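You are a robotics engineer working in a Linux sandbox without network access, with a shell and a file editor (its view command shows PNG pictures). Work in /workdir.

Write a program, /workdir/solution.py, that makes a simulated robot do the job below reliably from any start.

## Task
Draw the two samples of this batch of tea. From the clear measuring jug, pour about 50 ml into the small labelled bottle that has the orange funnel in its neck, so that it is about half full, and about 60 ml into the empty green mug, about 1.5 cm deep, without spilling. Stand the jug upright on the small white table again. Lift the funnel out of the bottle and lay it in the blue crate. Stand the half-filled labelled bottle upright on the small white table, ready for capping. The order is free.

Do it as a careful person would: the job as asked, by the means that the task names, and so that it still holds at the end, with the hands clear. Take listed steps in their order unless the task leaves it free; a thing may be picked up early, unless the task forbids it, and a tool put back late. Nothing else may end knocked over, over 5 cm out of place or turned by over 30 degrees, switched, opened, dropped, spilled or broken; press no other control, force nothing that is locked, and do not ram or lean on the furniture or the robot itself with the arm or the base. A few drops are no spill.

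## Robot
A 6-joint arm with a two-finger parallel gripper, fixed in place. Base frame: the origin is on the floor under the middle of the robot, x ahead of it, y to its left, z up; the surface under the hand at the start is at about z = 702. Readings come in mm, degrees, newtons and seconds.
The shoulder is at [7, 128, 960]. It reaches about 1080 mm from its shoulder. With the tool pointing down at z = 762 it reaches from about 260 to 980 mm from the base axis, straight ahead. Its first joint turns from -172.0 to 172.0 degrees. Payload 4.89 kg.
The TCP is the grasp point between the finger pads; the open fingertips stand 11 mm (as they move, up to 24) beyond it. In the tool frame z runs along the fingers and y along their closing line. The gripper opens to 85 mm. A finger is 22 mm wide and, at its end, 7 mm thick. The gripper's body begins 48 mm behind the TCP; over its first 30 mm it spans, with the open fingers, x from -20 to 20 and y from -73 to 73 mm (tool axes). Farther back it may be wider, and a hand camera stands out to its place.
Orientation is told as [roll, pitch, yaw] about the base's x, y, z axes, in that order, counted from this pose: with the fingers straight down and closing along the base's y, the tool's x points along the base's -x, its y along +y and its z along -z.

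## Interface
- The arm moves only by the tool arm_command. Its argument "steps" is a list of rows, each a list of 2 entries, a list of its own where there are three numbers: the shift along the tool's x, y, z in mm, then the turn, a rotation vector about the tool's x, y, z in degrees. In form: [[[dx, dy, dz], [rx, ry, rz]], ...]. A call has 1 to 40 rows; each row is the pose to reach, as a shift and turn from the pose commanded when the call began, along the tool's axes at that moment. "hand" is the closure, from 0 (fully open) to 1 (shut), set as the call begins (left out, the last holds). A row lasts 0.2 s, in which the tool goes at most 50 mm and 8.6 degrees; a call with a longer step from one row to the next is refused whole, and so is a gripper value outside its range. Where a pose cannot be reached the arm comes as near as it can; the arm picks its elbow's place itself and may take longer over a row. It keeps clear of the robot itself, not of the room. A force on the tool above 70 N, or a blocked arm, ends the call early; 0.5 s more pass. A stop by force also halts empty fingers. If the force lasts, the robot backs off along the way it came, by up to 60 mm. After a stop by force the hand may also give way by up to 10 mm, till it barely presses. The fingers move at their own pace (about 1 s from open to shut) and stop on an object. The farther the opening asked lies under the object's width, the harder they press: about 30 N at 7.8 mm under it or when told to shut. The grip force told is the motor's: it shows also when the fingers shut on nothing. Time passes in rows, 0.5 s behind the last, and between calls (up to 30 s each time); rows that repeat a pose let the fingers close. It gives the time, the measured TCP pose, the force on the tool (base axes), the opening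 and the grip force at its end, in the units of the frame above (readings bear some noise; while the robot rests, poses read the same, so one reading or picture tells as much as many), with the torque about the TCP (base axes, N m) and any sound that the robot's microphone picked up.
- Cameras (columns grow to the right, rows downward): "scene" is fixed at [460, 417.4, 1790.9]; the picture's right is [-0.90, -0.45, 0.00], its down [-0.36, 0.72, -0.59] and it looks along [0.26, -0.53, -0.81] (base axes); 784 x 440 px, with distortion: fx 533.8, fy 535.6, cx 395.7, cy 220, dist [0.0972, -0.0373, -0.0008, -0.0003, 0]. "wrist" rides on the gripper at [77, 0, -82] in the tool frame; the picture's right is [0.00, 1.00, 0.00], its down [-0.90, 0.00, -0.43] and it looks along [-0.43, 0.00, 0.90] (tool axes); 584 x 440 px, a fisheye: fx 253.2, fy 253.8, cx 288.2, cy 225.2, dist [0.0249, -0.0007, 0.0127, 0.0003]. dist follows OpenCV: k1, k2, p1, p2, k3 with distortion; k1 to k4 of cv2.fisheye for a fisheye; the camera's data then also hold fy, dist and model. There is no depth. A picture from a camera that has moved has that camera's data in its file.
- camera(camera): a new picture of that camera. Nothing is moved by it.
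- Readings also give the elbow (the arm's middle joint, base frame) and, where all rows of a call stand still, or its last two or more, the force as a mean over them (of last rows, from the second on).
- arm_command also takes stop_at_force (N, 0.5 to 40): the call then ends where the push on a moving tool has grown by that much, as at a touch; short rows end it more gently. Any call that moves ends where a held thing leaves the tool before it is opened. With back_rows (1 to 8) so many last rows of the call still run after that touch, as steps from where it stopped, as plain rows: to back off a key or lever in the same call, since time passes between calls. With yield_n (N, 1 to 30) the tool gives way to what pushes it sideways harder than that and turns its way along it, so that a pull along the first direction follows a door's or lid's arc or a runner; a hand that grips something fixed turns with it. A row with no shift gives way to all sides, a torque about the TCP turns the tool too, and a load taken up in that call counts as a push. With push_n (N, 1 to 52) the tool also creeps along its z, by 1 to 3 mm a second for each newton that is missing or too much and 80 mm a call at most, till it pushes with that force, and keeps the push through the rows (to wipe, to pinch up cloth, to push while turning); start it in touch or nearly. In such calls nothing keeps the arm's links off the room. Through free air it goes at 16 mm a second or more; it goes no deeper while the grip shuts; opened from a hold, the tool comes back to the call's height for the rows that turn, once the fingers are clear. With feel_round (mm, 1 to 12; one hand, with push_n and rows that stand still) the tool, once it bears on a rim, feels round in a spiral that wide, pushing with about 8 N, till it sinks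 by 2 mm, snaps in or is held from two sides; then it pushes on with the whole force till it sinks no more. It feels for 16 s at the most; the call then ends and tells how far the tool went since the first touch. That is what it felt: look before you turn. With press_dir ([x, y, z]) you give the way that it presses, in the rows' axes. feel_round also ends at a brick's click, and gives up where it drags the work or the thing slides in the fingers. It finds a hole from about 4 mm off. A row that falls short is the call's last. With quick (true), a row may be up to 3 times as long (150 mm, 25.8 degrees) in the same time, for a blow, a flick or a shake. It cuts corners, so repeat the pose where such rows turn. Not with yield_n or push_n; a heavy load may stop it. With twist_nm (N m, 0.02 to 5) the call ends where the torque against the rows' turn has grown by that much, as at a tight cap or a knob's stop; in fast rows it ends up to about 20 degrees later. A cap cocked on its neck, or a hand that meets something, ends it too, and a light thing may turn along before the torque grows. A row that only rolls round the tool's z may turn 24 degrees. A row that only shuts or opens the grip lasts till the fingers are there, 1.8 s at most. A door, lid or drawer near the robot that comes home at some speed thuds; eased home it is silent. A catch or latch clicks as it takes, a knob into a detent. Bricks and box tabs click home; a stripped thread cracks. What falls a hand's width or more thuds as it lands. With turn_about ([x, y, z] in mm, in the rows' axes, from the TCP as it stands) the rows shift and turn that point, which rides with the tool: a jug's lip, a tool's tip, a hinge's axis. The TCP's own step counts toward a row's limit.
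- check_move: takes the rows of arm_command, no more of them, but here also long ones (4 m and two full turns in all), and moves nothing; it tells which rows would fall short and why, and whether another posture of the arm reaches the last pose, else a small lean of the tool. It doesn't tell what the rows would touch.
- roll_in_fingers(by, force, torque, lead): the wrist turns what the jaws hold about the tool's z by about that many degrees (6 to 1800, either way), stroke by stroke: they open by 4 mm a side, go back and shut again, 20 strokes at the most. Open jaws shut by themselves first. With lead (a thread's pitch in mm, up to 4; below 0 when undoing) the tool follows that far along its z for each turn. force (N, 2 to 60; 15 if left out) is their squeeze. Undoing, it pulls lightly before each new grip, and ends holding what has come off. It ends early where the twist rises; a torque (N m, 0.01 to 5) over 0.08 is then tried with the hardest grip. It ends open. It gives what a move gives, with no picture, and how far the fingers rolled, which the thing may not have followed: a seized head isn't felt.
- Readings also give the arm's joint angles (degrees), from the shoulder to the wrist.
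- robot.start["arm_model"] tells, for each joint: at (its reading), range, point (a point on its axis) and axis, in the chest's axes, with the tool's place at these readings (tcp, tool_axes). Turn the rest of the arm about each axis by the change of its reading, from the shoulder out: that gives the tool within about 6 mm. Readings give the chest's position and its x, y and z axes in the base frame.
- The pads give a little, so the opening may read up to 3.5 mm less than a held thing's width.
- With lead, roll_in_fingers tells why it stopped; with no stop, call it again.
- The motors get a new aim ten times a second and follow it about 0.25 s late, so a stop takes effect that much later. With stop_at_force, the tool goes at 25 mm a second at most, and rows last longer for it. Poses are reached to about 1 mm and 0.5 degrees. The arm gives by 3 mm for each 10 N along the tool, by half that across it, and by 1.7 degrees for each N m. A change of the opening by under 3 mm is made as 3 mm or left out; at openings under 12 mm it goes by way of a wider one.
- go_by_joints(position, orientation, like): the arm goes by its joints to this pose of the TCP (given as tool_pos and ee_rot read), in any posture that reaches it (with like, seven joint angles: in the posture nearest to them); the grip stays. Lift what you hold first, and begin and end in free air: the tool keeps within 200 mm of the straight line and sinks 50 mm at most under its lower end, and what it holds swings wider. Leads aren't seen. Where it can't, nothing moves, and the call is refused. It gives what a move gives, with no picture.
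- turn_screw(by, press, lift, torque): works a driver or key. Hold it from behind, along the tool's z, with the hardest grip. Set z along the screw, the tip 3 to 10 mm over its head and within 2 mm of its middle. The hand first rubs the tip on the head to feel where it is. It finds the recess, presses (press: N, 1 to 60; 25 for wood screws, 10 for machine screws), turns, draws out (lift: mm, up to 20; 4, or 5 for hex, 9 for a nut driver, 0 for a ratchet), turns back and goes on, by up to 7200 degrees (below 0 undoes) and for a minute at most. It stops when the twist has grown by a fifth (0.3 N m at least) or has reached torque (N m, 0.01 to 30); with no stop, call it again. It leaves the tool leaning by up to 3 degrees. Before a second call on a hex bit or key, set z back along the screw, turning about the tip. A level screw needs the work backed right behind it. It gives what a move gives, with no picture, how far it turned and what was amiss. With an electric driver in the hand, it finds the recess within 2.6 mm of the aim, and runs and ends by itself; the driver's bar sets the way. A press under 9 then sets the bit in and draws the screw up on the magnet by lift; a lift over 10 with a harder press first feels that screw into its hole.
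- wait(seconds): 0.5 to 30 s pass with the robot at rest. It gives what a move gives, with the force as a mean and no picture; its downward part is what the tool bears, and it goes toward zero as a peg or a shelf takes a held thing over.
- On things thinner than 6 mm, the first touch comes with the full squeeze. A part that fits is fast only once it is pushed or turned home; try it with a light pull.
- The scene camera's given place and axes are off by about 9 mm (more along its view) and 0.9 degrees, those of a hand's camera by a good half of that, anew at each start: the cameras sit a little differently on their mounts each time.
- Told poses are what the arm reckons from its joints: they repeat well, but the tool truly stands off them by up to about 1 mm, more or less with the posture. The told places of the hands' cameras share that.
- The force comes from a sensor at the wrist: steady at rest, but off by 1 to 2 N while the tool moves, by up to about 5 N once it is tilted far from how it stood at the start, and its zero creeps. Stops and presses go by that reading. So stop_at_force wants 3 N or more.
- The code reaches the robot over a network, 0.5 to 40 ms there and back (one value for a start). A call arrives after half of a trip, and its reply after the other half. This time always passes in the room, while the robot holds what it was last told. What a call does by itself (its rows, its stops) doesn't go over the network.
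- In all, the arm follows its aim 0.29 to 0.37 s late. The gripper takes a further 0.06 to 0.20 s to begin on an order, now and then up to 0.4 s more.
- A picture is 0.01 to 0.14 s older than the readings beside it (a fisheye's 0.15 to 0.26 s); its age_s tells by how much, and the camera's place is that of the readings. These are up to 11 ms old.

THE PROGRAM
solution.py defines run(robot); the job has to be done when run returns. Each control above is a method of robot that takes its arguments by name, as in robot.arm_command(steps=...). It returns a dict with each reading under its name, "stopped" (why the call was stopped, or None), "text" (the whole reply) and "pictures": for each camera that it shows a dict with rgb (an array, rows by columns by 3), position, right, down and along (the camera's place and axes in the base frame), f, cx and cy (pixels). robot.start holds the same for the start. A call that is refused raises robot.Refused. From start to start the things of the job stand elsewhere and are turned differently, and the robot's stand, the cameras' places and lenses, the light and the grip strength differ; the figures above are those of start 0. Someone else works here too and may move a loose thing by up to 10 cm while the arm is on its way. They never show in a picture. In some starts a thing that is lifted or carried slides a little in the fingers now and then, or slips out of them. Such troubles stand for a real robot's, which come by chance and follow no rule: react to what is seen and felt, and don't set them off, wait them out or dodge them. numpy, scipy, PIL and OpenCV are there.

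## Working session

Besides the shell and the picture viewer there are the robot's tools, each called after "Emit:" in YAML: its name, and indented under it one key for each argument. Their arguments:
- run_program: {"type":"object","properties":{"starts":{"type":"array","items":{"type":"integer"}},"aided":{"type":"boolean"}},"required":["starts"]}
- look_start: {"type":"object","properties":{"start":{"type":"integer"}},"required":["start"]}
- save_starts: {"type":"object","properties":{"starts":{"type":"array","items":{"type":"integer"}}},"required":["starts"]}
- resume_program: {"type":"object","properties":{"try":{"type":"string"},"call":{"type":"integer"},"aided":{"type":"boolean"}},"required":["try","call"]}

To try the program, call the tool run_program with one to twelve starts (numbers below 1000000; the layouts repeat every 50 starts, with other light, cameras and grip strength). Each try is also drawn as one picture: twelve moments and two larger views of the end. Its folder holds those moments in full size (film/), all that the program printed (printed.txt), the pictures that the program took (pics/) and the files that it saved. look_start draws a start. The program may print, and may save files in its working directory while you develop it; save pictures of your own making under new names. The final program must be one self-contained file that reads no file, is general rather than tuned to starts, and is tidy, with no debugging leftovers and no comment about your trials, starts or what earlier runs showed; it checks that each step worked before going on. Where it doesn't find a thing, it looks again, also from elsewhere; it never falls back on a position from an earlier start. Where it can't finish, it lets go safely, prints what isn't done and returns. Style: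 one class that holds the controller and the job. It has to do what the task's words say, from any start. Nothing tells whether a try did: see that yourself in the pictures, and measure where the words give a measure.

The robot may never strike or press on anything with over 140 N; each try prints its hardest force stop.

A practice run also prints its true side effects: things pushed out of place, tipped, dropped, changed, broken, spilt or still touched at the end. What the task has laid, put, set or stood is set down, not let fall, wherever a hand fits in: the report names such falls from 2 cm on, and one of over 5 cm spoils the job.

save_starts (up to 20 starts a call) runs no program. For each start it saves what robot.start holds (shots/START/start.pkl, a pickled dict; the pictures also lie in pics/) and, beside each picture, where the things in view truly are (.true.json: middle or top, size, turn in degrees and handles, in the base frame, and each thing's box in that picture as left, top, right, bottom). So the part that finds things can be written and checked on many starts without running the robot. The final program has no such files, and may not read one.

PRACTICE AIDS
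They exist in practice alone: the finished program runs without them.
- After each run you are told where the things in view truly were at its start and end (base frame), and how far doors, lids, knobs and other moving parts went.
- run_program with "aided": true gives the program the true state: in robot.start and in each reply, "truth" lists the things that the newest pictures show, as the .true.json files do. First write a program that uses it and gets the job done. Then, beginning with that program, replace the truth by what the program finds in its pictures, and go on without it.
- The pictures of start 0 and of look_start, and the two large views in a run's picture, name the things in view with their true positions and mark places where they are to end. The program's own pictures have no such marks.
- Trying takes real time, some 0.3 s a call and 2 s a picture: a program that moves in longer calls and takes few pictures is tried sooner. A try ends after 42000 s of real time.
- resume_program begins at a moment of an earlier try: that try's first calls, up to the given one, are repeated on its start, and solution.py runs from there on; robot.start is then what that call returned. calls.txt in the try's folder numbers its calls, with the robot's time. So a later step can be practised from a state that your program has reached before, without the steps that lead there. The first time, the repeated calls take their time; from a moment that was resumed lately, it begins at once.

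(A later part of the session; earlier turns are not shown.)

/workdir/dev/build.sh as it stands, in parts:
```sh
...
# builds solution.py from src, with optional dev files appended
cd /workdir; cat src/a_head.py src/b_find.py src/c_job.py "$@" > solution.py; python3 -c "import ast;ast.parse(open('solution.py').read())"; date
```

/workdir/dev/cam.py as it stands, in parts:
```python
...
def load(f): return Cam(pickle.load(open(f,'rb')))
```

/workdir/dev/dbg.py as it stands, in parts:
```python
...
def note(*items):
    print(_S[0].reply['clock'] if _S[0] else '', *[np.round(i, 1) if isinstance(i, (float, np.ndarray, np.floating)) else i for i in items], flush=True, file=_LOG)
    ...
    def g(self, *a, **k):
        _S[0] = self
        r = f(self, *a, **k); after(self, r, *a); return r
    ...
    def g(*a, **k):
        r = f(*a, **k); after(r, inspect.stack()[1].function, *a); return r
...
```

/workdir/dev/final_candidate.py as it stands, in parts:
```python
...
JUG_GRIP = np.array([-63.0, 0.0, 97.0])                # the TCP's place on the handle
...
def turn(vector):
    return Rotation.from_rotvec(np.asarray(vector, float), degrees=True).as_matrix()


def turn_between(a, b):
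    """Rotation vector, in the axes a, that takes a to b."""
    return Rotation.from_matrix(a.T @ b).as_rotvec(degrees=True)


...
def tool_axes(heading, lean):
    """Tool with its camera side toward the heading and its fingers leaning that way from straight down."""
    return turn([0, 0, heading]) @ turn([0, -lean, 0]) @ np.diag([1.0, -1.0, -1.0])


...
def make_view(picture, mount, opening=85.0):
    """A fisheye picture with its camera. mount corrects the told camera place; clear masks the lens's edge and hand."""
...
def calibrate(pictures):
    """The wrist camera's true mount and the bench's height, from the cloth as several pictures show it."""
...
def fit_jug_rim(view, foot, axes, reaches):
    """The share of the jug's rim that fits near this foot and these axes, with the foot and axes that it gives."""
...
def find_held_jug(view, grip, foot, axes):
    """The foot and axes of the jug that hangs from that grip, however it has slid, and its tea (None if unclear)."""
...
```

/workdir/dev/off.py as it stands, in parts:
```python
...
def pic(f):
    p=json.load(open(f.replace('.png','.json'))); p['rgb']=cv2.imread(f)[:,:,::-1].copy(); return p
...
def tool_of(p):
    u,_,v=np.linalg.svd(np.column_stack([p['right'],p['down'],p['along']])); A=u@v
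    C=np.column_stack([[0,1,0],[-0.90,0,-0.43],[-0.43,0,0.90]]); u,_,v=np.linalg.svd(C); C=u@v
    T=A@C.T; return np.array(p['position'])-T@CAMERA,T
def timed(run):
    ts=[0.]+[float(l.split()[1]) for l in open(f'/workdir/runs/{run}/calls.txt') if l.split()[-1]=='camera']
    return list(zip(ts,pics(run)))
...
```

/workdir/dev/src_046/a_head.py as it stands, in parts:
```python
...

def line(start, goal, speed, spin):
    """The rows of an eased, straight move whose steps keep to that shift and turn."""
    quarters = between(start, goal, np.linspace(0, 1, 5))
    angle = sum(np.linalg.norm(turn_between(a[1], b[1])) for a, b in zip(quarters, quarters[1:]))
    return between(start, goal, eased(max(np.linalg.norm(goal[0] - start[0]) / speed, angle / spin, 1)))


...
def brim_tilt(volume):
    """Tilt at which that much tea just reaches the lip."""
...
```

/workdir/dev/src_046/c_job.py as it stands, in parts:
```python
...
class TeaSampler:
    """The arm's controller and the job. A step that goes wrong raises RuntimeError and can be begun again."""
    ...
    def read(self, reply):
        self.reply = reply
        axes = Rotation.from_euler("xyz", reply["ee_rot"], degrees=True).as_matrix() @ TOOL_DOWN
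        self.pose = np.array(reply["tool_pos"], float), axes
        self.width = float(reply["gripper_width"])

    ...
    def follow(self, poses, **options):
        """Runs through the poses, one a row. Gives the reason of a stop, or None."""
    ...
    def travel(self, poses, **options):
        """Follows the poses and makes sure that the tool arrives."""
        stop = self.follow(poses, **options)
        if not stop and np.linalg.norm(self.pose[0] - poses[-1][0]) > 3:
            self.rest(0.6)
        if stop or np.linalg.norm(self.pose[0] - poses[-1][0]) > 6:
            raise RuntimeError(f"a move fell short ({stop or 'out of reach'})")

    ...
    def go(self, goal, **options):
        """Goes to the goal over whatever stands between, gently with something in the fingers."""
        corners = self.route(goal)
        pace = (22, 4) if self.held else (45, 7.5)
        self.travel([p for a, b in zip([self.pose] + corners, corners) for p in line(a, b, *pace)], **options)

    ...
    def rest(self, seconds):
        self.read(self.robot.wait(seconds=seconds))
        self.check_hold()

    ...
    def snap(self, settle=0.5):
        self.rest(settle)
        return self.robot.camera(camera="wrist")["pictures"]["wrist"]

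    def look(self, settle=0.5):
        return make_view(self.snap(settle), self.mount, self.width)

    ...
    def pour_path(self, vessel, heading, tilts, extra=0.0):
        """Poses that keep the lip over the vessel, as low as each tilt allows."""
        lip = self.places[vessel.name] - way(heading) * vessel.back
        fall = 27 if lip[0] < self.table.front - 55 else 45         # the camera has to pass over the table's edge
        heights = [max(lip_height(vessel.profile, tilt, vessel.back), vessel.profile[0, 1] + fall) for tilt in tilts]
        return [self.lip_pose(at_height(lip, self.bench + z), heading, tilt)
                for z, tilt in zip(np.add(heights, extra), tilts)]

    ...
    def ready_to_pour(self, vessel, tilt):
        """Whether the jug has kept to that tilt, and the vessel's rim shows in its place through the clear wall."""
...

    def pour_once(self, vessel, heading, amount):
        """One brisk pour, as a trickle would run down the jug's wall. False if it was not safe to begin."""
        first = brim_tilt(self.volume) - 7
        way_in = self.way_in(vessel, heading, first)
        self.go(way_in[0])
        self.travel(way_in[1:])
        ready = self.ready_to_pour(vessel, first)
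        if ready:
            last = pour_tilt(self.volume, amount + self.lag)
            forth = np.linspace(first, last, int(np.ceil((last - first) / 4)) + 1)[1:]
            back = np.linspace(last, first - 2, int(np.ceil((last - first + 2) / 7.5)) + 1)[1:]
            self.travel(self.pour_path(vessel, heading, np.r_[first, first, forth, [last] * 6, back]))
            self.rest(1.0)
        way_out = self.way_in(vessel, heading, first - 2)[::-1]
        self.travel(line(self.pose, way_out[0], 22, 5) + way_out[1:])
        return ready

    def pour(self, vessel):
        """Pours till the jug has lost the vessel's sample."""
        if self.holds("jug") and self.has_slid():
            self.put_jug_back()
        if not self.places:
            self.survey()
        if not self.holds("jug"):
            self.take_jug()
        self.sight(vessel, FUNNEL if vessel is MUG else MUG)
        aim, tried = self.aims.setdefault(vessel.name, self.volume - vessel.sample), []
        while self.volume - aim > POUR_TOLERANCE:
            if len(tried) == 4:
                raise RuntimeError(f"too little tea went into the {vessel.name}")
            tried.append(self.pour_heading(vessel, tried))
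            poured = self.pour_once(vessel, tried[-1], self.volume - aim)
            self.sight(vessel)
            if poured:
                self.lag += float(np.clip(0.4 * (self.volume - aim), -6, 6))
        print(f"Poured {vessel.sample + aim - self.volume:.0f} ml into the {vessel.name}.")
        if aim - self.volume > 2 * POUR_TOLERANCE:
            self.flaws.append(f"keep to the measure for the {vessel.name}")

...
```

View /workdir/runs/046_start9210/film.png

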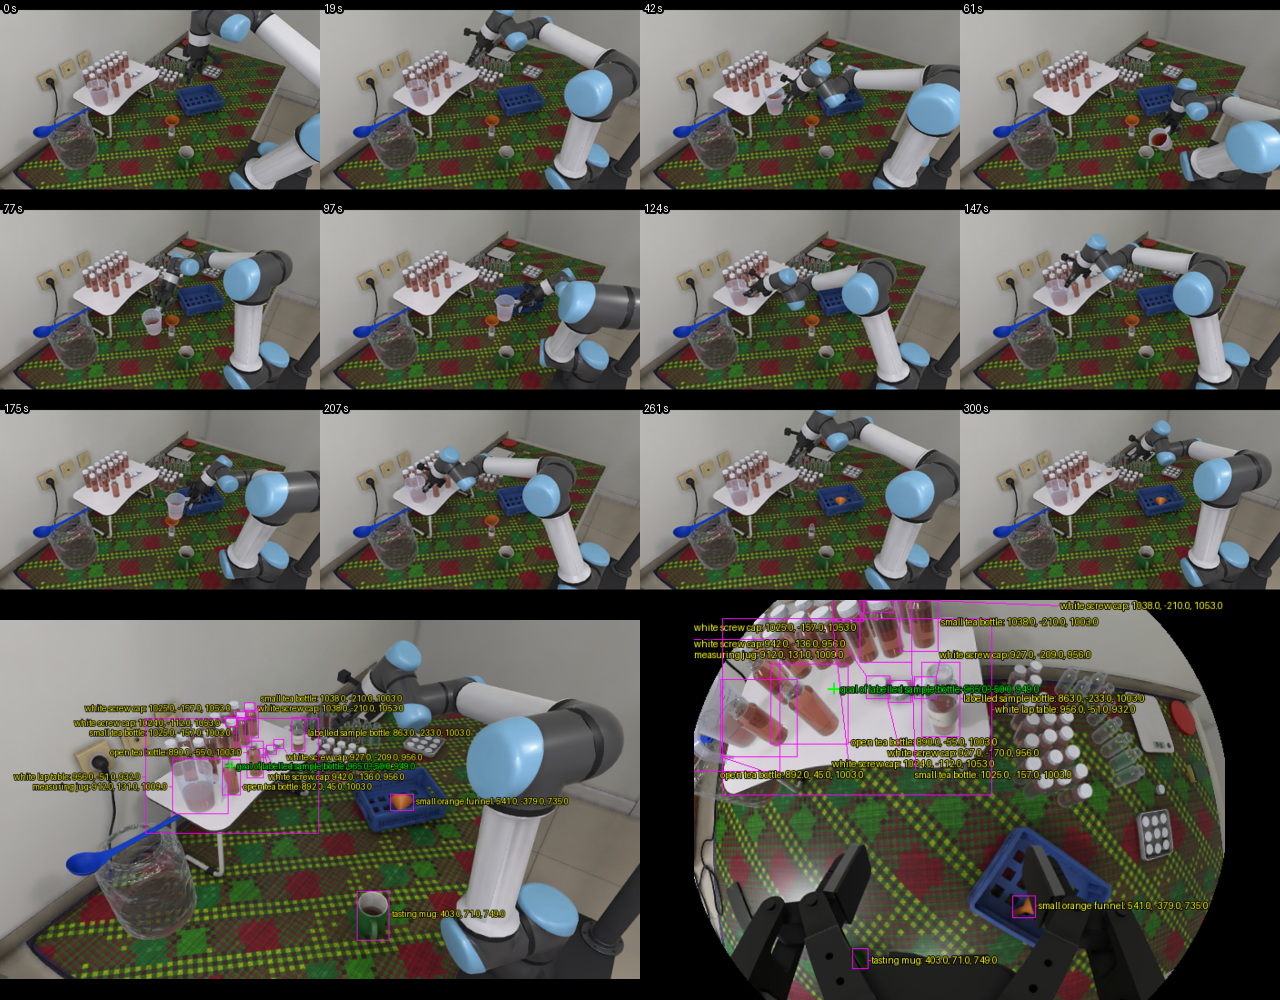

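```bash
cd /workdir && sed -n 136,215p src/b_find.py; cat dev/t_held.py
```

```text
def fit_jug_rim(view, foot, axes, reaches):
    """The share of the jug's rim that fits near this foot and these axes, with the foot and axes that it gives."""
    top = foot + axes[:, 2] * JUG_HEIGHT

    def pose(x):
        return top + axes @ x[:3], axes @ turn([x[3], x[4], 0])

    def rim(x):
        middle, tipped = pose(x)
        return middle + circle(JUG_RIM, 32, 328, 120) @ tipped.T

    x, share = fit_curve(view, paleness(view), rim, np.zeros(5), reaches, stiffness=0.01,
                         usable=lambda points: np.ones(len(points), bool))
    middle, tipped = pose(x)
    return share, middle - tipped[:, 2] * JUG_HEIGHT, tipped


def fit_tea_level(view, image, foot, axes):
    """The share of the tea's edge in the jug that fits where the image falls outward, and the tea's depth."""
    def shore(x):
        return tea_shore(foot, axes, x[0], np.linspace(-140, 140, 100))

    def fall(x):
        pixels = project(view, shore(x))
        normals = outward(pixels)
        return np.median(sample(image, pixels - 1.5 * normals) - sample(image, pixels + 1.5 * normals))

    x, share = fit_curve(view, image, shore, max(np.arange(10.0, 110.0, 0.5)[:, None], key=fall), (4, 2),
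                         usable=lambda points: through_mouth(view, points, foot, axes))
    return share, x[0]


def likely_seats(view, grip, foot, axes):
    """For each swing of the held jug, the slide at which its rim stands out most, as (foot, axes), best first."""
    image, aside = paleness(view), ((grip - foot) @ axes)[1]
    seats = np.stack(np.meshgrid(np.arange(-100, -50, 2), aside, np.arange(76, 132, 2)), -1).reshape(-1, 1, 3)
    found = []
    for swing in range(-20, 56, 2):
        swung = axes @ turn([0, swing, 0])
        rims = (circle(JUG_RIM + gap, 32, 328, 40) + UP * JUG_HEIGHT for gap in (-1, 2))
        inside, outside = (sample(image, project(view, grip + (rim - seats) @ swung.T)) for rim in rims)
        contrast = np.tanh((inside - outside) / 25).mean(1)
        found.append((contrast.max(), grip - swung @ seats[contrast.argmax(), 0], swung))
    return [seat[1:] for seat in sorted(found, key=lambda seat: -seat[0])]


def find_held_jug(view, grip, foot, axes):
    """The foot and axes of the jug that hangs from that grip, however it has slid, and its tea (None if unclear)."""
    fits = [fit_jug_rim(view, foot, axes, reaches) for reaches in ((4, 3, 2), (12, 7, 3, 2))]
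    fits += [fit_jug_rim(view, *seat, (5, 3, 2)) for seat in likely_seats(view, grip, foot, axes)[:5]]
    fits = [fit for fit in fits if fit[0] > 0.55 and np.linalg.norm((grip - fit[1]) @ fit[2] - JUG_GRIP) < 50
            and turn_between(axes, fit[2])[1] > -26]                  # a circle looks the same tipped far backward
    if not fits:
        return None
    _, foot, axes = max(fits, key=lambda fit: fit[0])
    share, depth = max(fit_tea_level(view, image, foot, axes) for image in (-paleness(view), warmth(view)))
    return SimpleNamespace(foot=foot, axes=axes, volume=level_volume(depth) if share > 0.6 else None)


def find_bottle(view, centre, half):
    """The foot of the bare, upright bottle, where its outline stands out of the cloth on all sides."""
    image = lightness(view)
    radii, heights = BOTTLE_PROFILE.T[:, :, None]
    out = circle(1.0, count=24)[:, None]
    for half, step in ((half, 2.5), (3.0, 0.5)):
        feet = plan_view(view, image, centre[2], centre, half, step)[1].reshape(-1, 1, 1, 3)
        inside, wall, outside = (feet + UP * heights + out * (radii + gap) for gap in (-2.5, 1.5, 3.0))
        rays, inside, outside = wall - view.origin, project(view, inside), project(view, outside)
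        outline = np.ones(rays.shape[:-1], bool)
        for radius, height in BOTTLE_PROFILE:
            crossing = view.origin + rays * (centre[2] + height - view.origin[2]) / rays[..., 2:]
            outline &= np.linalg.norm((crossing - feet)[..., :2], axis=-1) > radius
        contrast = np.tanh((sample(image, inside) - sample(image, outside)) / 0.3) * in_sight(view, outside)
        sides = (contrast * outline).reshape(len(feet), 4, -1).sum(2) / outline.reshape(len(feet), 4, -1).sum(2)
        score = (sides.mean(1) + sides.min(1)) / 2
        centre = feet[score.argmax(), 0, 0]
    return centre if score.max() > 0.45 else None

from off import *
import importlib.util
old={}; exec(open('/workdir/dev/src_039/a_head.py').read()+open('/workdir/dev/src_039/b_find.py').read(),old)
for run in sys.argv[1:]:
    m=mount(run); H=None
    for t,f in held_pics(run):
        p=pic(f); v=make_view(p,m,22.4); pos,T=tool_of(p)
        if H is None: A=tool_axes(0,35).T; H=(-A@JUG_GRIP,A)
        t0=time.process_time(); j=find_held_jug(v,pos,pos+T@H[0],T@H[1]); t1=time.process_time(); o=old['find_held_jug'](v,pos,pos+T@H[0],T@H[1]); t2=time.process_time()
        d=lambda j:'None' if j is None else '%s %5.1f %s'%((pos-j.foot)@j.axes,turn_between(tool_axes(0,35).T,T.T@j.axes)[1],j.volume and round(float(j.volume),1))
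        print(run,t,d(j),'| old',d(o),'%.2f %.2f'%(t1-t0,t2-t1))
        if j: H=((j.foot-pos)@T,T.T@j.axes)
```

```bash
cd /workdir
cat > dev/t_seat.py <<'E'
from off import *
# prints the jug's seat for every picture of a (clean) run in which the jug shows in the hand
for run in sys.argv[1:]:
    fs=timed(run); m,b=calibrate([pic(f) for _,f in fs[1:5]]); print(run,m)
    A=tool_axes(0,35).T; H=(-A@JUG_GRIP,A)
    for t,f in fs[8:]:
        p=pic(f); v=make_view(p,m,22.4); pos,T=tool_of(p)
        j=find_held_jug(v,pos,pos+T@H[0],T@H[1])
        if j is None: print(' ',t,f[-13:-10],None); continue
        print(' ',t,f[-13:-10],'seat',(pos-j.foot)@j.axes,'turn',turn_between(tool_axes(0,35).T,T.T@j.axes),'tilt %.1f'%np.degrees(np.arccos(j.axes[2,2])),j.volume and round(float(j.volume),1))
        H=((j.foot-pos)@T,T.T@j.axes)
E
cd dev && timeout 550 python3 t_seat.py 046_start9210 046_start9630 046_start9842 2>&1 | grep -v None$ | head -90
```

```text
046_start9210 [ 5.8  0.2 -2.3 -0.3  0.2 -0.3]
  38.5 037 seat [-64.6   0.6  93.2] turn [-0.4  1.2 -0. ] tilt 1.2 371.8
  43.3 041 seat [-64.7   0.6  94.7] turn [ 0.  0. -0.] tilt 1.3 370.8
  49.0 046 seat [-64.8   0.7  95. ] turn [-0.  -0.1 -0. ] tilt 0.4 368.0
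  54.5 051 seat [-66.5   0.6  97.2] turn [ 0.2  7.1 -0. ] tilt 7.1 369.3
  62.1 057 seat [-66.4   0.6  96.9] turn [ 0.1  7.4 -0. ] tilt 33.0 350.8
  76.9 067 seat [-68.1   0.6 100.2] turn [ 0.2 16.6 -0. ] tilt 9.2 274.0
  84.7 072 seat [-68.    0.6 100. ] turn [ 0.1 16.7  0. ] tilt 0.1 273.9
  89.7 077 seat [-68.3   0.5 100.8] turn [-0.2 16.3  0.1] tilt 0.6 241.0
  102.3 084 seat [-71.4   0.5 104.6] turn [ 0.  21.2  0. ] tilt 47.2 245.0
  106.9 087 seat [-72.    0.5 104.8] turn [ 0.2 21.1 -0. ] tilt 1.4 272.4
  112.0 091 seat [-72.2   0.6 104.3] turn [ 0.3 21.5 -0. ] tilt 1.4 274.6
  164.2 139 seat [-64.6   0.6  95. ] turn [-0.2 -0.4 -0. ] tilt 1.3 272.9
  169.4 144 seat [-64.8   0.7  95.1] turn [-0.  -0.4 -0. ] tilt 0.1 270.7
  174.6 149 seat [-64.7   0.7  95.2] turn [-0.2 -0.6 -0. ] tilt 0.3 270.5
  182.2 154 seat [-64.6   0.7  94.9] turn [-0.2 -0.4 -0. ] tilt 42.7 253.7
  196.7 163 seat [-64.7   0.7  95.1] turn [-0.1 -0.5 -0. ] tilt 0.4 227.4
  202.2 166 seat [-64.6   0.7  94.9] turn [-0.2 -0.3 -0. ] tilt 0.1 229.5
046_start9630 [ 6.8  0.7  2.  -0.6  0.  -0.1]
  38.3 037 seat [-64.1   0.6  92.9] turn [-0.3  0.7 -0. ] tilt 0.8 372.7
  42.9 041 seat [-64.1   0.6  94.6] turn [ 0.1 -0.6  0. ] tilt 1.3 371.6
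  47.5 046 seat [-64.1   0.7  94.6] turn [-0.  -0.6 -0. ] tilt 0.3 369.1
  54.5 051 seat [-64.2   0.6  94.2] turn [ 0.4 -0.4  0. ] tilt 0.6 368.3
  60.6 056 seat [-64.2   0.7  94.7] turn [ 0.2 -0.6  0. ] tilt 0.7 368.7
  68.4 062 seat [-64.1   0.7  94.6] turn [ 0.1 -0.6 -0. ] tilt 33.0 357.8
  89.8 077 seat [-65.9   0.7  97.8] turn [ 0.3  7.8 -0. ] tilt 8.5 305.4
  96.3 082 seat [-65.9   0.8  98.2] turn [ 0.2  7.6 -0. ] tilt 0.2 305.5
  101.1 086 seat [-66.    0.8  98.3] turn [ 0.1  7.6 -0. ] tilt 0.1 304.4
  112.0 093 seat [-65.7   0.8  97.9] turn [ 0.2  7.9 -0. ] tilt 39.6 288.5
  126.3 102 seat [-65.7   0.8  97.8] turn [ 0.2  7.9 -0. ] tilt 0.2 252.7
  131.9 106 seat [-65.6   0.7  98. ] turn [ 0.2  7.9 -0. ] tilt 0.5 254.1
  143.8 114 seat [-66.3   0.7  99.4] turn [ 0.2 11.5  0. ] tilt 3.8 255.7
  147.5 118 seat [-66.2   0.8  98.9] turn [ 0.2 11.7  0. ] tilt 0.6 254.8
046_start9842 [ 0.7  1.2 -2.6  0.  -0.2  0.3]
  128.4 106 seat [-63.6   0.6  94.8] turn [-0.3  0.1 -0. ] tilt 0.0 372.5
  132.6 110 seat [-65.    0.7  97.4] turn [-0.3  4.9 -0. ] tilt 4.7 370.1
  137.1 114 seat [-65.1   0.7  97.4] turn [-0.2  5.  -0. ] tilt 0.2 369.6
  144.1 119 seat [-65.1   0.6  96.9] turn [-0.1  5.3 -0. ] tilt 0.6 369.3
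  150.3 124 seat [-65.3   0.8  97.4] turn [-0.1  5.1 -0. ] tilt 0.5 369.7
  158.1 129 seat [-65.2   0.8  97.2] turn [-0.1  5.3 -0. ] tilt 33.0 352.8
  172.2 138 seat [-65.7   0.7  97.7] turn [ 0.6  4.9 -0.1] tilt 0.9 302.5
  178.9 142 seat [-65.7   0.7  98. ] turn [ 0.1  8.4 -0. ] tilt 3.9 306.6
  190.5 148 seat [-66.1   0.7  99.2] turn [-0.  12.6 -0. ] tilt 43.3 285.4
  204.7 156 seat [-66.7   0.7 100.1] turn [ 0.  16.9 -0. ] tilt 4.4 252.7
  210.0 160 seat [-66.4   0.6  99.7] turn [ 0.1 17.2 -0. ] tilt 0.2 255.9
  221.1 168 seat [-66.9   0.6 101.2] turn [ 0.1 21.6 -0. ] tilt 4.9 256.5
  224.7 171 seat [-66.9   0.6 101.4] turn [ 0.2 21.5 -0. ] tilt 1.4 255.3
```

```bash
cd /workdir && python3 - <<'E'
p='src/c_job.py'; s=open(p).read()
a=s.index('    def pour_once(self'); b=s.index('    def pour(self, vessel)')
new='''    def sits_still(self):
        """A glance, quick enough for the middle of a pour: whether the jug sits as it was last gauged."""
        self.read(self.robot.camera(camera="wrist"))
        position, axes = self.pose
        view, tipped = make_view(self.reply["pictures"]["wrist"], self.mount, self.width), axes @ self.held.axes
        share, _, seen = fit_jug_rim(view, position + axes @ self.held.foot, tipped, (5, 3, 2))
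        return share > 0.5 and turn_between(tipped, seen)[1] < 1.5

    def pour_once(self, vessel, heading, amount):
        """One brisk pour, as a trickle would run down the jug's wall. False if it was not begun, or broken off."""
        tilt = brim_tilt(self.volume) - 7
        way_in = self.way_in(vessel, heading, tilt)
        self.go(way_in[0])
        self.travel(way_in[1:])
        steady = self.ready_to_pour(vessel, tilt)
        if steady:
            last = pour_tilt(self.volume, amount + self.lag)
            forth = self.pour_path(vessel, heading, np.r_[tilt, tilt, steps_between(tilt, last, 4)])
            steady = not self.follow(forth) and self.sits_still()
            self.pose = forth[-1]                               # rows count from the aim, which the arm still trails
            hold, tilt = ([last] * 3, tilt - 2) if steady else ([], tilt - 17)
            self.travel(self.pour_path(vessel, heading, np.r_[hold, steps_between(last, tilt, 7.5)]))
            self.rest(1.0)
        way_out = self.way_in(vessel, heading, tilt)[::-1]
        self.travel(line(self.pose, way_out[0], 22, 5) + way_out[1:])
        return steady

'''
s=s[:a]+new+s[b:]
open(p,'w').write(s)
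p='src/a_head.py'; s=open(p).read()
old='def line(start, goal, speed, spin):'
s=s.replace(old,'''def steps_between(first, last, most):
    """Even steps from first to last, none longer than that."""
    return np.linspace(first, last, int(np.ceil(abs(last - first) / most)) + 1)[1:]


'''+old)
open(p,'w').write(s)
E
cat >> dev/dbg.py <<'E'
import time as _t
_ss = TeaSampler.sits_still
def _ss2(self):
    c0, p0, t0 = self.reply['clock'], self.pose, _t.process_time(); g = globals(); f = g['fit_jug_rim']; got = []
    g['fit_jug_rim'] = lambda v, fo, ax, r: (got.append((fo, ax, f(v, fo, ax, r))), got[-1][2])[1]
    try: r = _ss(self)
    finally: g['fit_jug_rim'] = f
    fo, ax, (sh, fo2, ax2) = got[0]
    note('  glance', r, 'share', 100 * sh, 'turn', turn_between(ax, ax2), 'rim', (fo2 + ax2[:, 2] * 120 - fo - ax[:, 2] * 120) @ ax, 'tilt', np.degrees(np.arccos(ax[2, 2])), 'clock', c0, self.reply['clock'], 'ms', int(1000 * (_t.process_time() - t0)))
    return r
TeaSampler.sits_still = _ss2
_pt = pour_tilt
def pour_tilt(v, a):
    r = _pt(v, a)
    if inspect.stack()[1].function == 'pour_once': note('  last', r)
    return r
E
grep -n "camera(" dev/*.py | head -5; python3 - <<'E'
import json,glob
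print(json.load(open('/workdir/runs/046_start9210/pics/057_wrist.json')))
E
dev/build.sh dev/dbg.py
```

```text
dev/c_job_old.py:123:        return self.robot.camera(camera="wrist")["pictures"]["wrist"]
dev/e3.py:6:        d=a.take(robot.wait(seconds=1)); p=a.pic(tag); t=a.th('measuring jug',robot.camera(camera='scene')); print(tag,d['mean force'],d['wrist_torque'],d['gripper_width'],d['gripper_force'],d['tool_pos'],d['ee_rot'],d['joint angles'][-1],t and (t['centre'],t['tilt'],t['yaw'],t['foot_top_z']))
dev/final_candidate.py:839:        return self.robot.camera(camera="wrist")["pictures"]["wrist"]
dev/lib.py:39:        d=s.r.camera(camera=cam); p=d['pictures'][cam]; s.truth=d.get('truth')
dev/x_replay.py:6:        r = robot.camera(camera="wrist")
{'position': [380.3, -3.2, 997.3], 'right': [0.8891, -0.4575, 0.0074], 'down': [-0.4413, -0.8532, 0.2779], 'along': [-0.1209, -0.2504, -0.9605], 'f': 253.2, 'cx': 288.2, 'cy': 225.2, 'fy': 253.8, 'dist': [0.0249, -0.0007, 0.0127, 0.0003], 'model': 'fisheye', 'age_s': 0.18}
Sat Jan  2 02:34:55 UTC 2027
```

```bash
cd /workdir && cat dev/x_replay.py; sed -n 30,45p dev/lib.py; python3 -c "
import pickle,glob
d=pickle.load(open(sorted(glob.glob('shots/*/start.pkl'))[0],'rb')); print(d.keys())"
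```

```text
np.set_printoptions(precision=1, suppress=True, linewidth=200)
def run(robot):
    s = TeaSampler(robot)
    def tell(tag):
        r = robot.camera(camera="wrist")
        j = [t for t in r['truth'] if 'jug' in t['name']]
        print(tag, s.reply['clock'], s.pose[0], s.width, s.reply['ft_force'], s.reply['wrist_torque'], str(s.reply['stopped'])[:30], (j[0]['centre'] - s.pose[0], j[0]['tilt'], j[0]['yaw'], j[0]['foot_top_z']) if j else None)
    tell('over')
    deepest = raised(s.pose, -35)
    s.follow(between(s.pose, deepest, np.arange(1, 25) / 24), stop_at_force=4.0); tell('down')
    s.rest(0.5); tell('rest')
    s.grip(46); tell('open')
        for i in range(0,len(poses),40):
            part=poses[i:i+40]
            d=s.take(s.r.arm_command(steps=s.rows(part),**k)); s.p,s.R=part[-1]
            if d['stopped'] or np.linalg.norm(s.p-s.mp)>4: print('STOP',(d['stopped'] or d['text'].split('elbow')[1])[:150]); s.sync(); break
        return d
    def go(s,p,R=None,v=40,w=7,**k):
        return s.run(s.line(p,s.R if R is None else R,v,w),**k)
    def grip(s,w,n=6): return s.take(s.r.arm_command(steps=[[[0,0,0],[0,0,0]]]*n,hand=float(np.clip(1-w/85,0,1))))
    def pic(s,name,cam='wrist'):
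        d=s.r.camera(camera=cam); p=d['pictures'][cam]; s.truth=d.get('truth')
        pickle.dump(dict(p,tool_p=s.mp,tool_R=s.mR,truth=d.get('truth'),clock=s.d['clock']),open(name+'.pkl','wb')); return p
    def th(s,n,d=None):
        for t in (d or s.r.start)['truth']:
            if t['name']==n: return t
dict_keys(['stopped', 'text', 'clock', 'tool_pos', 'ee_rot', 'ft_force', 'wrist_torque', 'gripper_width', 'gripper_force', 'joint angles', 'elbow', 'chest position', 'chest axes', 'pictures', 'arm_model'])
```

```bash
cd /workdir && cat > solution.py <<'E'
import time
def run(robot):
    a = robot.arm_command(steps=[[[0,0,0],[0,2*i,0]] for i in (1,2,3,4)] and [[[0,0,0],[0,4*i,0]] for i in (1,2,3,4)])
    print(a['clock'], a['ee_rot'], list(a['pictures']))
    for i in range(3):
        r = robot.camera(camera='wrist'); print({k: v for k, v in r.items() if k not in ('pictures',)})
        time.sleep(0.2)
    a = robot.wait(seconds=0.5); print(a['clock'], a['ee_rot'])
E
```

```text
(no output)
```

Emit:
resume_program:
  try: "046_start9210"
  call: 2

```text
start 9210: the program ran to its end; ended at 4 s after 5 calls; force stops 0; side effects: none; picture: runs/047_start9210/film.png
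truly, at the start (base frame, mm): measuring jug middle [907.0, 131.0, 1009.0], turned 10.0 degrees; labelled sample bottle middle [570.0, -50.0, 756.0], turned -90.0 degrees; tasting mug middle [403.0, 71.0, 749.0], turned 124.0 degrees; white lap table top [965.0, -50.0, 949.0], turned -90.0 degrees; small orange funnel middle [570.0, -50.0, 815.0], turned -90.0 degrees; crate top [565.0, -410.0, 714.0], turned 50.0 degrees
truly, at the end (base frame, mm): measuring jug middle [907.0, 131.0, 1009.0], turned 10.0 degrees; labelled sample bottle middle [570.0, -50.0, 756.0], turned -90.0 degrees; tasting mug middle [403.0, 71.0, 749.0], turned 124.0 degrees; white lap table top [965.0, -50.0, 949.0], turned -90.0 degrees; small orange funnel middle [570.0, -50.0, 815.0], turned -90.0 degrees; crate top [565.0, -410.0, 714.0], turned 50.0 degrees
2.4 [0.0, 15.8, 0.0] []
{'stopped': None, 'text': 'taken', 'taken': ''}
{'stopped': None, 'text': 'taken', 'taken': ''}
{'stopped': None, 'text': 'taken', 'taken': ''}
4.1 [0.0, 15.8, 0.0]
```

```bash
cd /workdir && python3 - <<'E'
p='src/c_job.py'; s=open(p).read()
def rep(a,b):
    global s
    assert s.count(a)==1,a
    s=s.replace(a,b)
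rep('''        self.read(self.robot.camera(camera="wrist"))
        position, axes = self.pose
        view, tipped = make_view(self.reply["pictures"]["wrist"], self.mount, self.width), axes @ self.held.axes
        share, _, seen = fit_jug_rim(view, position + axes @ self.held.foot, tipped, (5, 3, 2))
''','''        position, axes = self.pose
        tipped = axes @ self.held.axes
        share, _, seen = fit_jug_rim(self.look(0), position + axes @ self.held.foot, tipped, (5, 3, 2))
''')
rep('''            self.pose = forth[-1]                               # rows count from the aim, which the arm still trails
''','')
rep('''        self.rest(settle)
        return self.robot.camera''','''        if settle:
            self.rest(settle)
        return self.robot.camera''')
open(p,'w').write(s)
E
dev/build.sh dev/dbg.py
```

```text
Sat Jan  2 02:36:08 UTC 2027
```

Emit:
run_program:
  starts: [9210,6824,9842,9630]
  aided: false

```text
start 9210: the program ran to its end; ended at 221 s after 144 calls; force stops 0; side effects: none; picture: runs/048_start9210/film.png
truly, at the start (base frame, mm): measuring jug middle [907.0, 131.0, 1009.0], turned 10.0 degrees; labelled sample bottle middle [570.0, -50.0, 756.0], turned -90.0 degrees; tasting mug middle [403.0, 71.0, 749.0], turned 124.0 degrees; white lap table top [965.0, -50.0, 949.0], turned -90.0 degrees; small orange funnel middle [570.0, -50.0, 815.0], turned -90.0 degrees; crate top [565.0, -410.0, 714.0], turned 50.0 degrees
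truly, at the end (base frame, mm): measuring jug middle [909.0, 131.0, 1009.0], turned 12.0 degrees; labelled sample bottle middle [864.0, -238.0, 1003.0], turned -138.0 degrees; tasting mug middle [403.0, 71.0, 749.0], turned 124.0 degrees; white lap table top [965.0, -50.0, 949.0], turned -90.0 degrees; small orange funnel middle [541.0, -379.0, 735.0], turned -148.0 degrees
truly, parts that move: left table leg turns from 0 (shut) to 99 (open) degrees: -0 at the start, -0 to -0 on the way, -0 at the end
Poured 69 ml into the mug.
Poured 50 ml into the funnel.
The job is done.

start 6824: the program ran to its end; ended at 221 s after 141 calls; force stops 0; side effects: none; picture: runs/048_start6824/film.png
truly, at the start (base frame, mm): measuring jug middle [907.0, 131.0, 1009.0], turned 10.0 degrees; labelled sample bottle middle [570.0, -50.0, 756.0], turned -90.0 degrees; tasting mug middle [616.0, 79.0, 749.0], turned 134.0 degrees; white lap table top [965.0, -50.0, 949.0], turned -90.0 degrees; small orange funnel middle [570.0, -50.0, 815.0], turned -90.0 degrees; crate top [403.0, -271.0, 714.0], turned -62.0 degrees
truly, at the end (base frame, mm): measuring jug middle [905.0, 130.0, 1009.0], turned 11.0 degrees; labelled sample bottle middle [865.0, -239.0, 1003.0], turned -123.0 degrees; tasting mug middle [616.0, 79.0, 749.0], turned 134.0 degrees; white lap table top [965.0, -50.0, 949.0], turned -90.0 degrees; small orange funnel middle [373.0, -303.0, 735.0], turned -24.0 degrees; crate top [403.0, -271.0, 714.0], turned -62.0 degrees
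truly, parts that move: left table leg turns from 0 (shut) to 99 (open) degrees: -0 at the start, -0 to -0 on the way, -0 at the end
Poured 67 ml into the mug.
Poured 54 ml into the funnel.
The job is done.

start 9842: the program ran to its end; ended at 342 s after 220 calls; force stops 0; side effects: none; picture: runs/048_start9842/film.png
truly, at the start (base frame, mm): measuring jug middle [937.0, 137.0, 1009.0], turned 177.0 degrees; labelled sample bottle middle [620.0, -50.0, 756.0], turned -90.0 degrees; tasting mug middle [678.0, 197.0, 749.0], turned -9.0 degrees; white lap table top [1015.0, -50.0, 949.0], turned -90.0 degrees; small orange funnel middle [620.0, -50.0, 815.0], turned -90.0 degrees; crate top [552.0, -353.0, 714.0], turned -22.0 degrees; open tea bottle middle [940.0, -55.0, 1003.0], turned 50.0 degrees
truly, at the end (base frame, mm): measuring jug middle [917.0, 138.0, 1009.0], turned 17.0 degrees; labelled sample bottle middle [915.0, -231.0, 1003.0], turned -136.0 degrees; tasting mug middle [678.0, 197.0, 749.0], turned -9.0 degrees; white lap table top [1015.0, -50.0, 949.0], turned -90.0 degrees; small orange funnel middle [519.0, -382.0, 735.0], turned -49.0 degrees; crate top [552.0, -353.0, 714.0], turned -22.0 degrees
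truly, parts that move: left table leg turns from 0 (shut) to 99 (open) degrees: -0 at the start, -0 to -0 on the way, -0 at the end; phone side button slides from 0 (shut) to 1 (open) mm: -0 at the start, -0 to -0 on the way, -0 at the end; right table leg turns from 0 (shut) to 99 (open) degrees: -0 at the start, -0 to -0 on the way, -0 at the end
Trouble: the jug slid in the fingers as it was lifted.
Poured 67 ml into the mug.
Poured 54 ml into the funnel.
The job is done.

start 9630: the program ran to its end; ended at 234 s after 152 calls; force stops 0; side effects: none; picture: runs/048_start9630/film.png
truly, at the start (base frame, mm): measuring jug middle [907.0, 131.0, 1009.0], turned 10.0 degrees; labelled sample bottle middle [570.0, -50.0, 756.0], turned -90.0 degrees; tasting mug middle [578.0, 183.0, 749.0], turned 10.0 degrees; white lap table top [965.0, -50.0, 949.0], turned -90.0 degrees; small orange funnel middle [570.0, -50.0, 815.0], turned -90.0 degrees; crate top [544.0, -364.0, 714.0], turned 134.0 degrees; open tea bottle middle [892.0, 45.0, 1003.0], turned -20.0 degrees; open tea bottle middle [890.0, -55.0, 1003.0], turned 50.0 degrees
truly, at the end (base frame, mm): measuring jug middle [910.0, 131.0, 1009.0], turned 10.0 degrees; labelled sample bottle middle [865.0, -242.0, 1003.0], turned -136.0 degrees; tasting mug middle [578.0, 183.0, 749.0], turned 10.0 degrees; white lap table top [965.0, -50.0, 949.0], turned -90.0 degrees; small orange funnel middle [557.0, -332.0, 735.0], turned 176.0 degrees; crate top [544.0, -364.0, 714.0], turned 134.0 degrees
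truly, parts that move: phone side button slides from 0 (shut) to 1 (open) mm: -0 at the start, -0 to -0 on the way, -0 at the end; right table leg turns from 0 (shut) to 99 (open) degrees: -0 at the start, -0 to -0 on the way, -0 at the end
Poured 65 ml into the mug.
Poured 53 ml into the funnel.
The job is done.
```

```bash
cd /workdir && for r in runs/048_*; do echo == $r; grep -E "glance|last|pour|held|sight|take jug|down jug" $r/log.txt | cut -c1-170; done
```

```text
== runs/048_start6824
35.1 take jug 22.4 22.1
53.8 sight mug 369.1 [629.8  65.1] [571.5 -50.3]
64.8   held [ 0.8 -0.2 -5.4] [-0.1  3.6 -0. ] 356.4
64.8   last 50.5
67.4   glance True share 90.8 turn [ 0. -0.  0.] rim [-0.6 -0.4  0.1] tilt 50.2 clock 67.4 67.4 ms 28
74.5 pour mug True head 118.1 amount 62.0 lag 0.0
79.2 sight mug 302.0 [629.3  67.7] [571.5 -50.3]
83.7 sight funnel 302.7 [629.2  67.8] [571.3 -49.1]
94.5   last 54.8
96.7   glance True share 91.7 turn [ 0.  0. -0.] rim [-0.7  0.   0.2] tilt 54.6 clock 96.7 96.7 ms 32
104.2 pour funnel True head 64.5 amount 52.0 lag -2.0
108.5 sight funnel 248.8 [629.9  67.3] [570.9 -47.3]
123.0 down jug [858.5 122.7] 9.9 w 22.4
183.1   bottle sight_bottle [569.8 -49.6 702.1]
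== runs/048_start9210
34.9 take jug 22.3 31.6
38.0   held [0.3 0.  2.9] [-0.2  0.7 -0. ] 372.0
48.7   held [ 2.5 -0.1 -5.9] [ 0.4  3.6 -0. ] 367.9
54.3 sight mug 370.0 [413.1  56.7] [570.7 -49.8]
61.9   last 50.4
64.5   glance True share 91.7 turn [-0.1 -0.3 -0. ] rim [ 0.2  0.4 -0.2] tilt 50.7 clock 64.5 64.5 ms 25
71.6 pour mug True head 62.3 amount 62.0 lag 0.0
77.1 sight mug 300.6 [413.1  56.2] [570.7 -49.8]
82.8 sight funnel 300.0 [411.9  56.1] [570.6 -50.4]
94.7   held [ 2.1  0.4 -3.2] [0.1 2.9 0. ] 279.4
94.7   last 54.8
96.9   glance True share 90.0 turn [-0.3 -0.2 -0. ] rim [-0.5 -0.2  0.2] tilt 54.8 clock 96.9 96.9 ms 29
104.2 pour funnel True head 34.3 amount 52.0 lag -3.0
108.9   held [ 2.9  0.1 -6.5] [-0.   3.9 -0. ] 250.4
108.9 sight funnel 250.4 [411.9  56.1] [572.6 -48.6]
114.4   held [ 0.5  0.2 -2.6] [-0.1  2.6 -0. ] 253.7
123.5 down jug [857.7 120.6] 2.3 w 22.3
183.2   bottle sight_bottle [569.2 -50.6 702. ]
== runs/048_start9630
35.2 take jug 23.2 39.1
38.5   held [-0.4 -1.7  3.6] [-0.2  0.7 -0. ] 372.7
43.2   held [-0.7  0.1 -0.2] [ 0.3 -1.3  0. ] 371.6
47.7   held [ 3.6  0.  -9.8] [-0.1  6.6 -0. ] 370.2
54.8   held [ 1.6 -0.2 -4. ] [ 0.4  3.1 -0. ] 368.4
60.8 sight mug 369.2 [560.6 178.7] [570.9 -51.6]
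68.7   held [ 1.  -0.  -4.8] [-0.1  3.4 -0. ] 350.3
68.7   last 50.5
71.1   glance True share 84.2 turn [0.1 0.  0. ] rim [-0.2 -0.3  0.1] tilt 50.2 clock 71.1 71.1 ms 29
78.2 pour mug True head 60.2 amount 62.0 lag 0.0
83.1 sight mug 303.8 [561.5 178.5] [570.9 -51.6]
89.6   held [ 1.2  0.4 -6.5] [-0.3  4.1 -0. ] 307.1
94.5 sight funnel 305.0 [562.  179.5] [571.6 -51.2]
105.6   last 54.7
107.8   glance True share 81.7 turn [-0.1  0.3 -0. ] rim [-0.3  0.1 -0.5] tilt 54.7 clock 107.8 107.8 ms 26
115.3 pour funnel True head 34.3 amount 52.0 lag -1.3
120.0 sight funnel 251.8 [562.  179.5] [571.8 -49.7]
133.6 down jug [857.2 123.8] 3.1 w 22.5
195.9   bottle sight_bottle [570.6 -50.9 702. ]
== runs/048_start9842
123.5 take jug 22.4 43.8
126.7   held [  1.7  -0.3 -11.9] [-0.4  2.  -0. ] 372.3
155.9 take jug 22.4 43.2
174.8   held [ 1.5 -0.1 -2.8] [0.3 2.1 0. ] 369.2
181.0 sight mug 369.5 [661.  202.1] [621.7 -49.3]
188.8   last 50.5
191.2   glance True share 90.0 turn [-0.1 -0.  -0. ] rim [-0.1  0.   0.2] tilt 50.1 clock 191.2 191.2 ms 25
198.1 pour mug True head 61.5 amount 62.0 lag 0.0
203.0 sight mug 302.5 [661.6 201.9] [621.7 -49.3]
209.7 sight funnel 303.1 [662.2 201. ] [621.7 -49.8]
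219.3   last 54.7
221.4   glance True share 93.3 turn [-0.2 -0.1 -0. ] rim [-0.4  0.3 -0. ] tilt 54.5 clock 221.4 221.4 ms 31
228.8 pour funnel True head 36.3 amount 52.0 lag -2.0
233.5 sight funnel 249.0 [662.2 201. ] [619.6 -52. ]
246.9 down jug [869.3 124.3] 1.0 w 22.8
304.6   bottle sight_bottle [621.6 -50.6 703.4]
```

```bash
cd /workdir && sed -i 's/(\[last\] \* 3, tilt - 2)/([last] * 2, tilt - 2)/' src/c_job.py && cat > dev/x_slip.py <<'E'

_rp = TeaSampler.ready_to_pour; _done = set()
def _rp2(self, vessel, tilt):
    r = _rp(self, vessel, tilt)
    if r and vessel.name not in _done:
        _done.add(vessel.name)
        s = [3, 5, 8][(int(abs(self.places['mug'][1]) / 50) + len(_done)) % 3]
        R = turn(self.held.axes[:, 1] * -s); self.held.foot, self.held.axes = R @ self.held.foot, R @ self.held.axes
        note('  FAKE slip', vessel.name, s)
    return r
TeaSampler.ready_to_pour = _rp2
E
dev/build.sh dev/dbg.py dev/x_slip.py
```

```text
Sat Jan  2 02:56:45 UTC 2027
```

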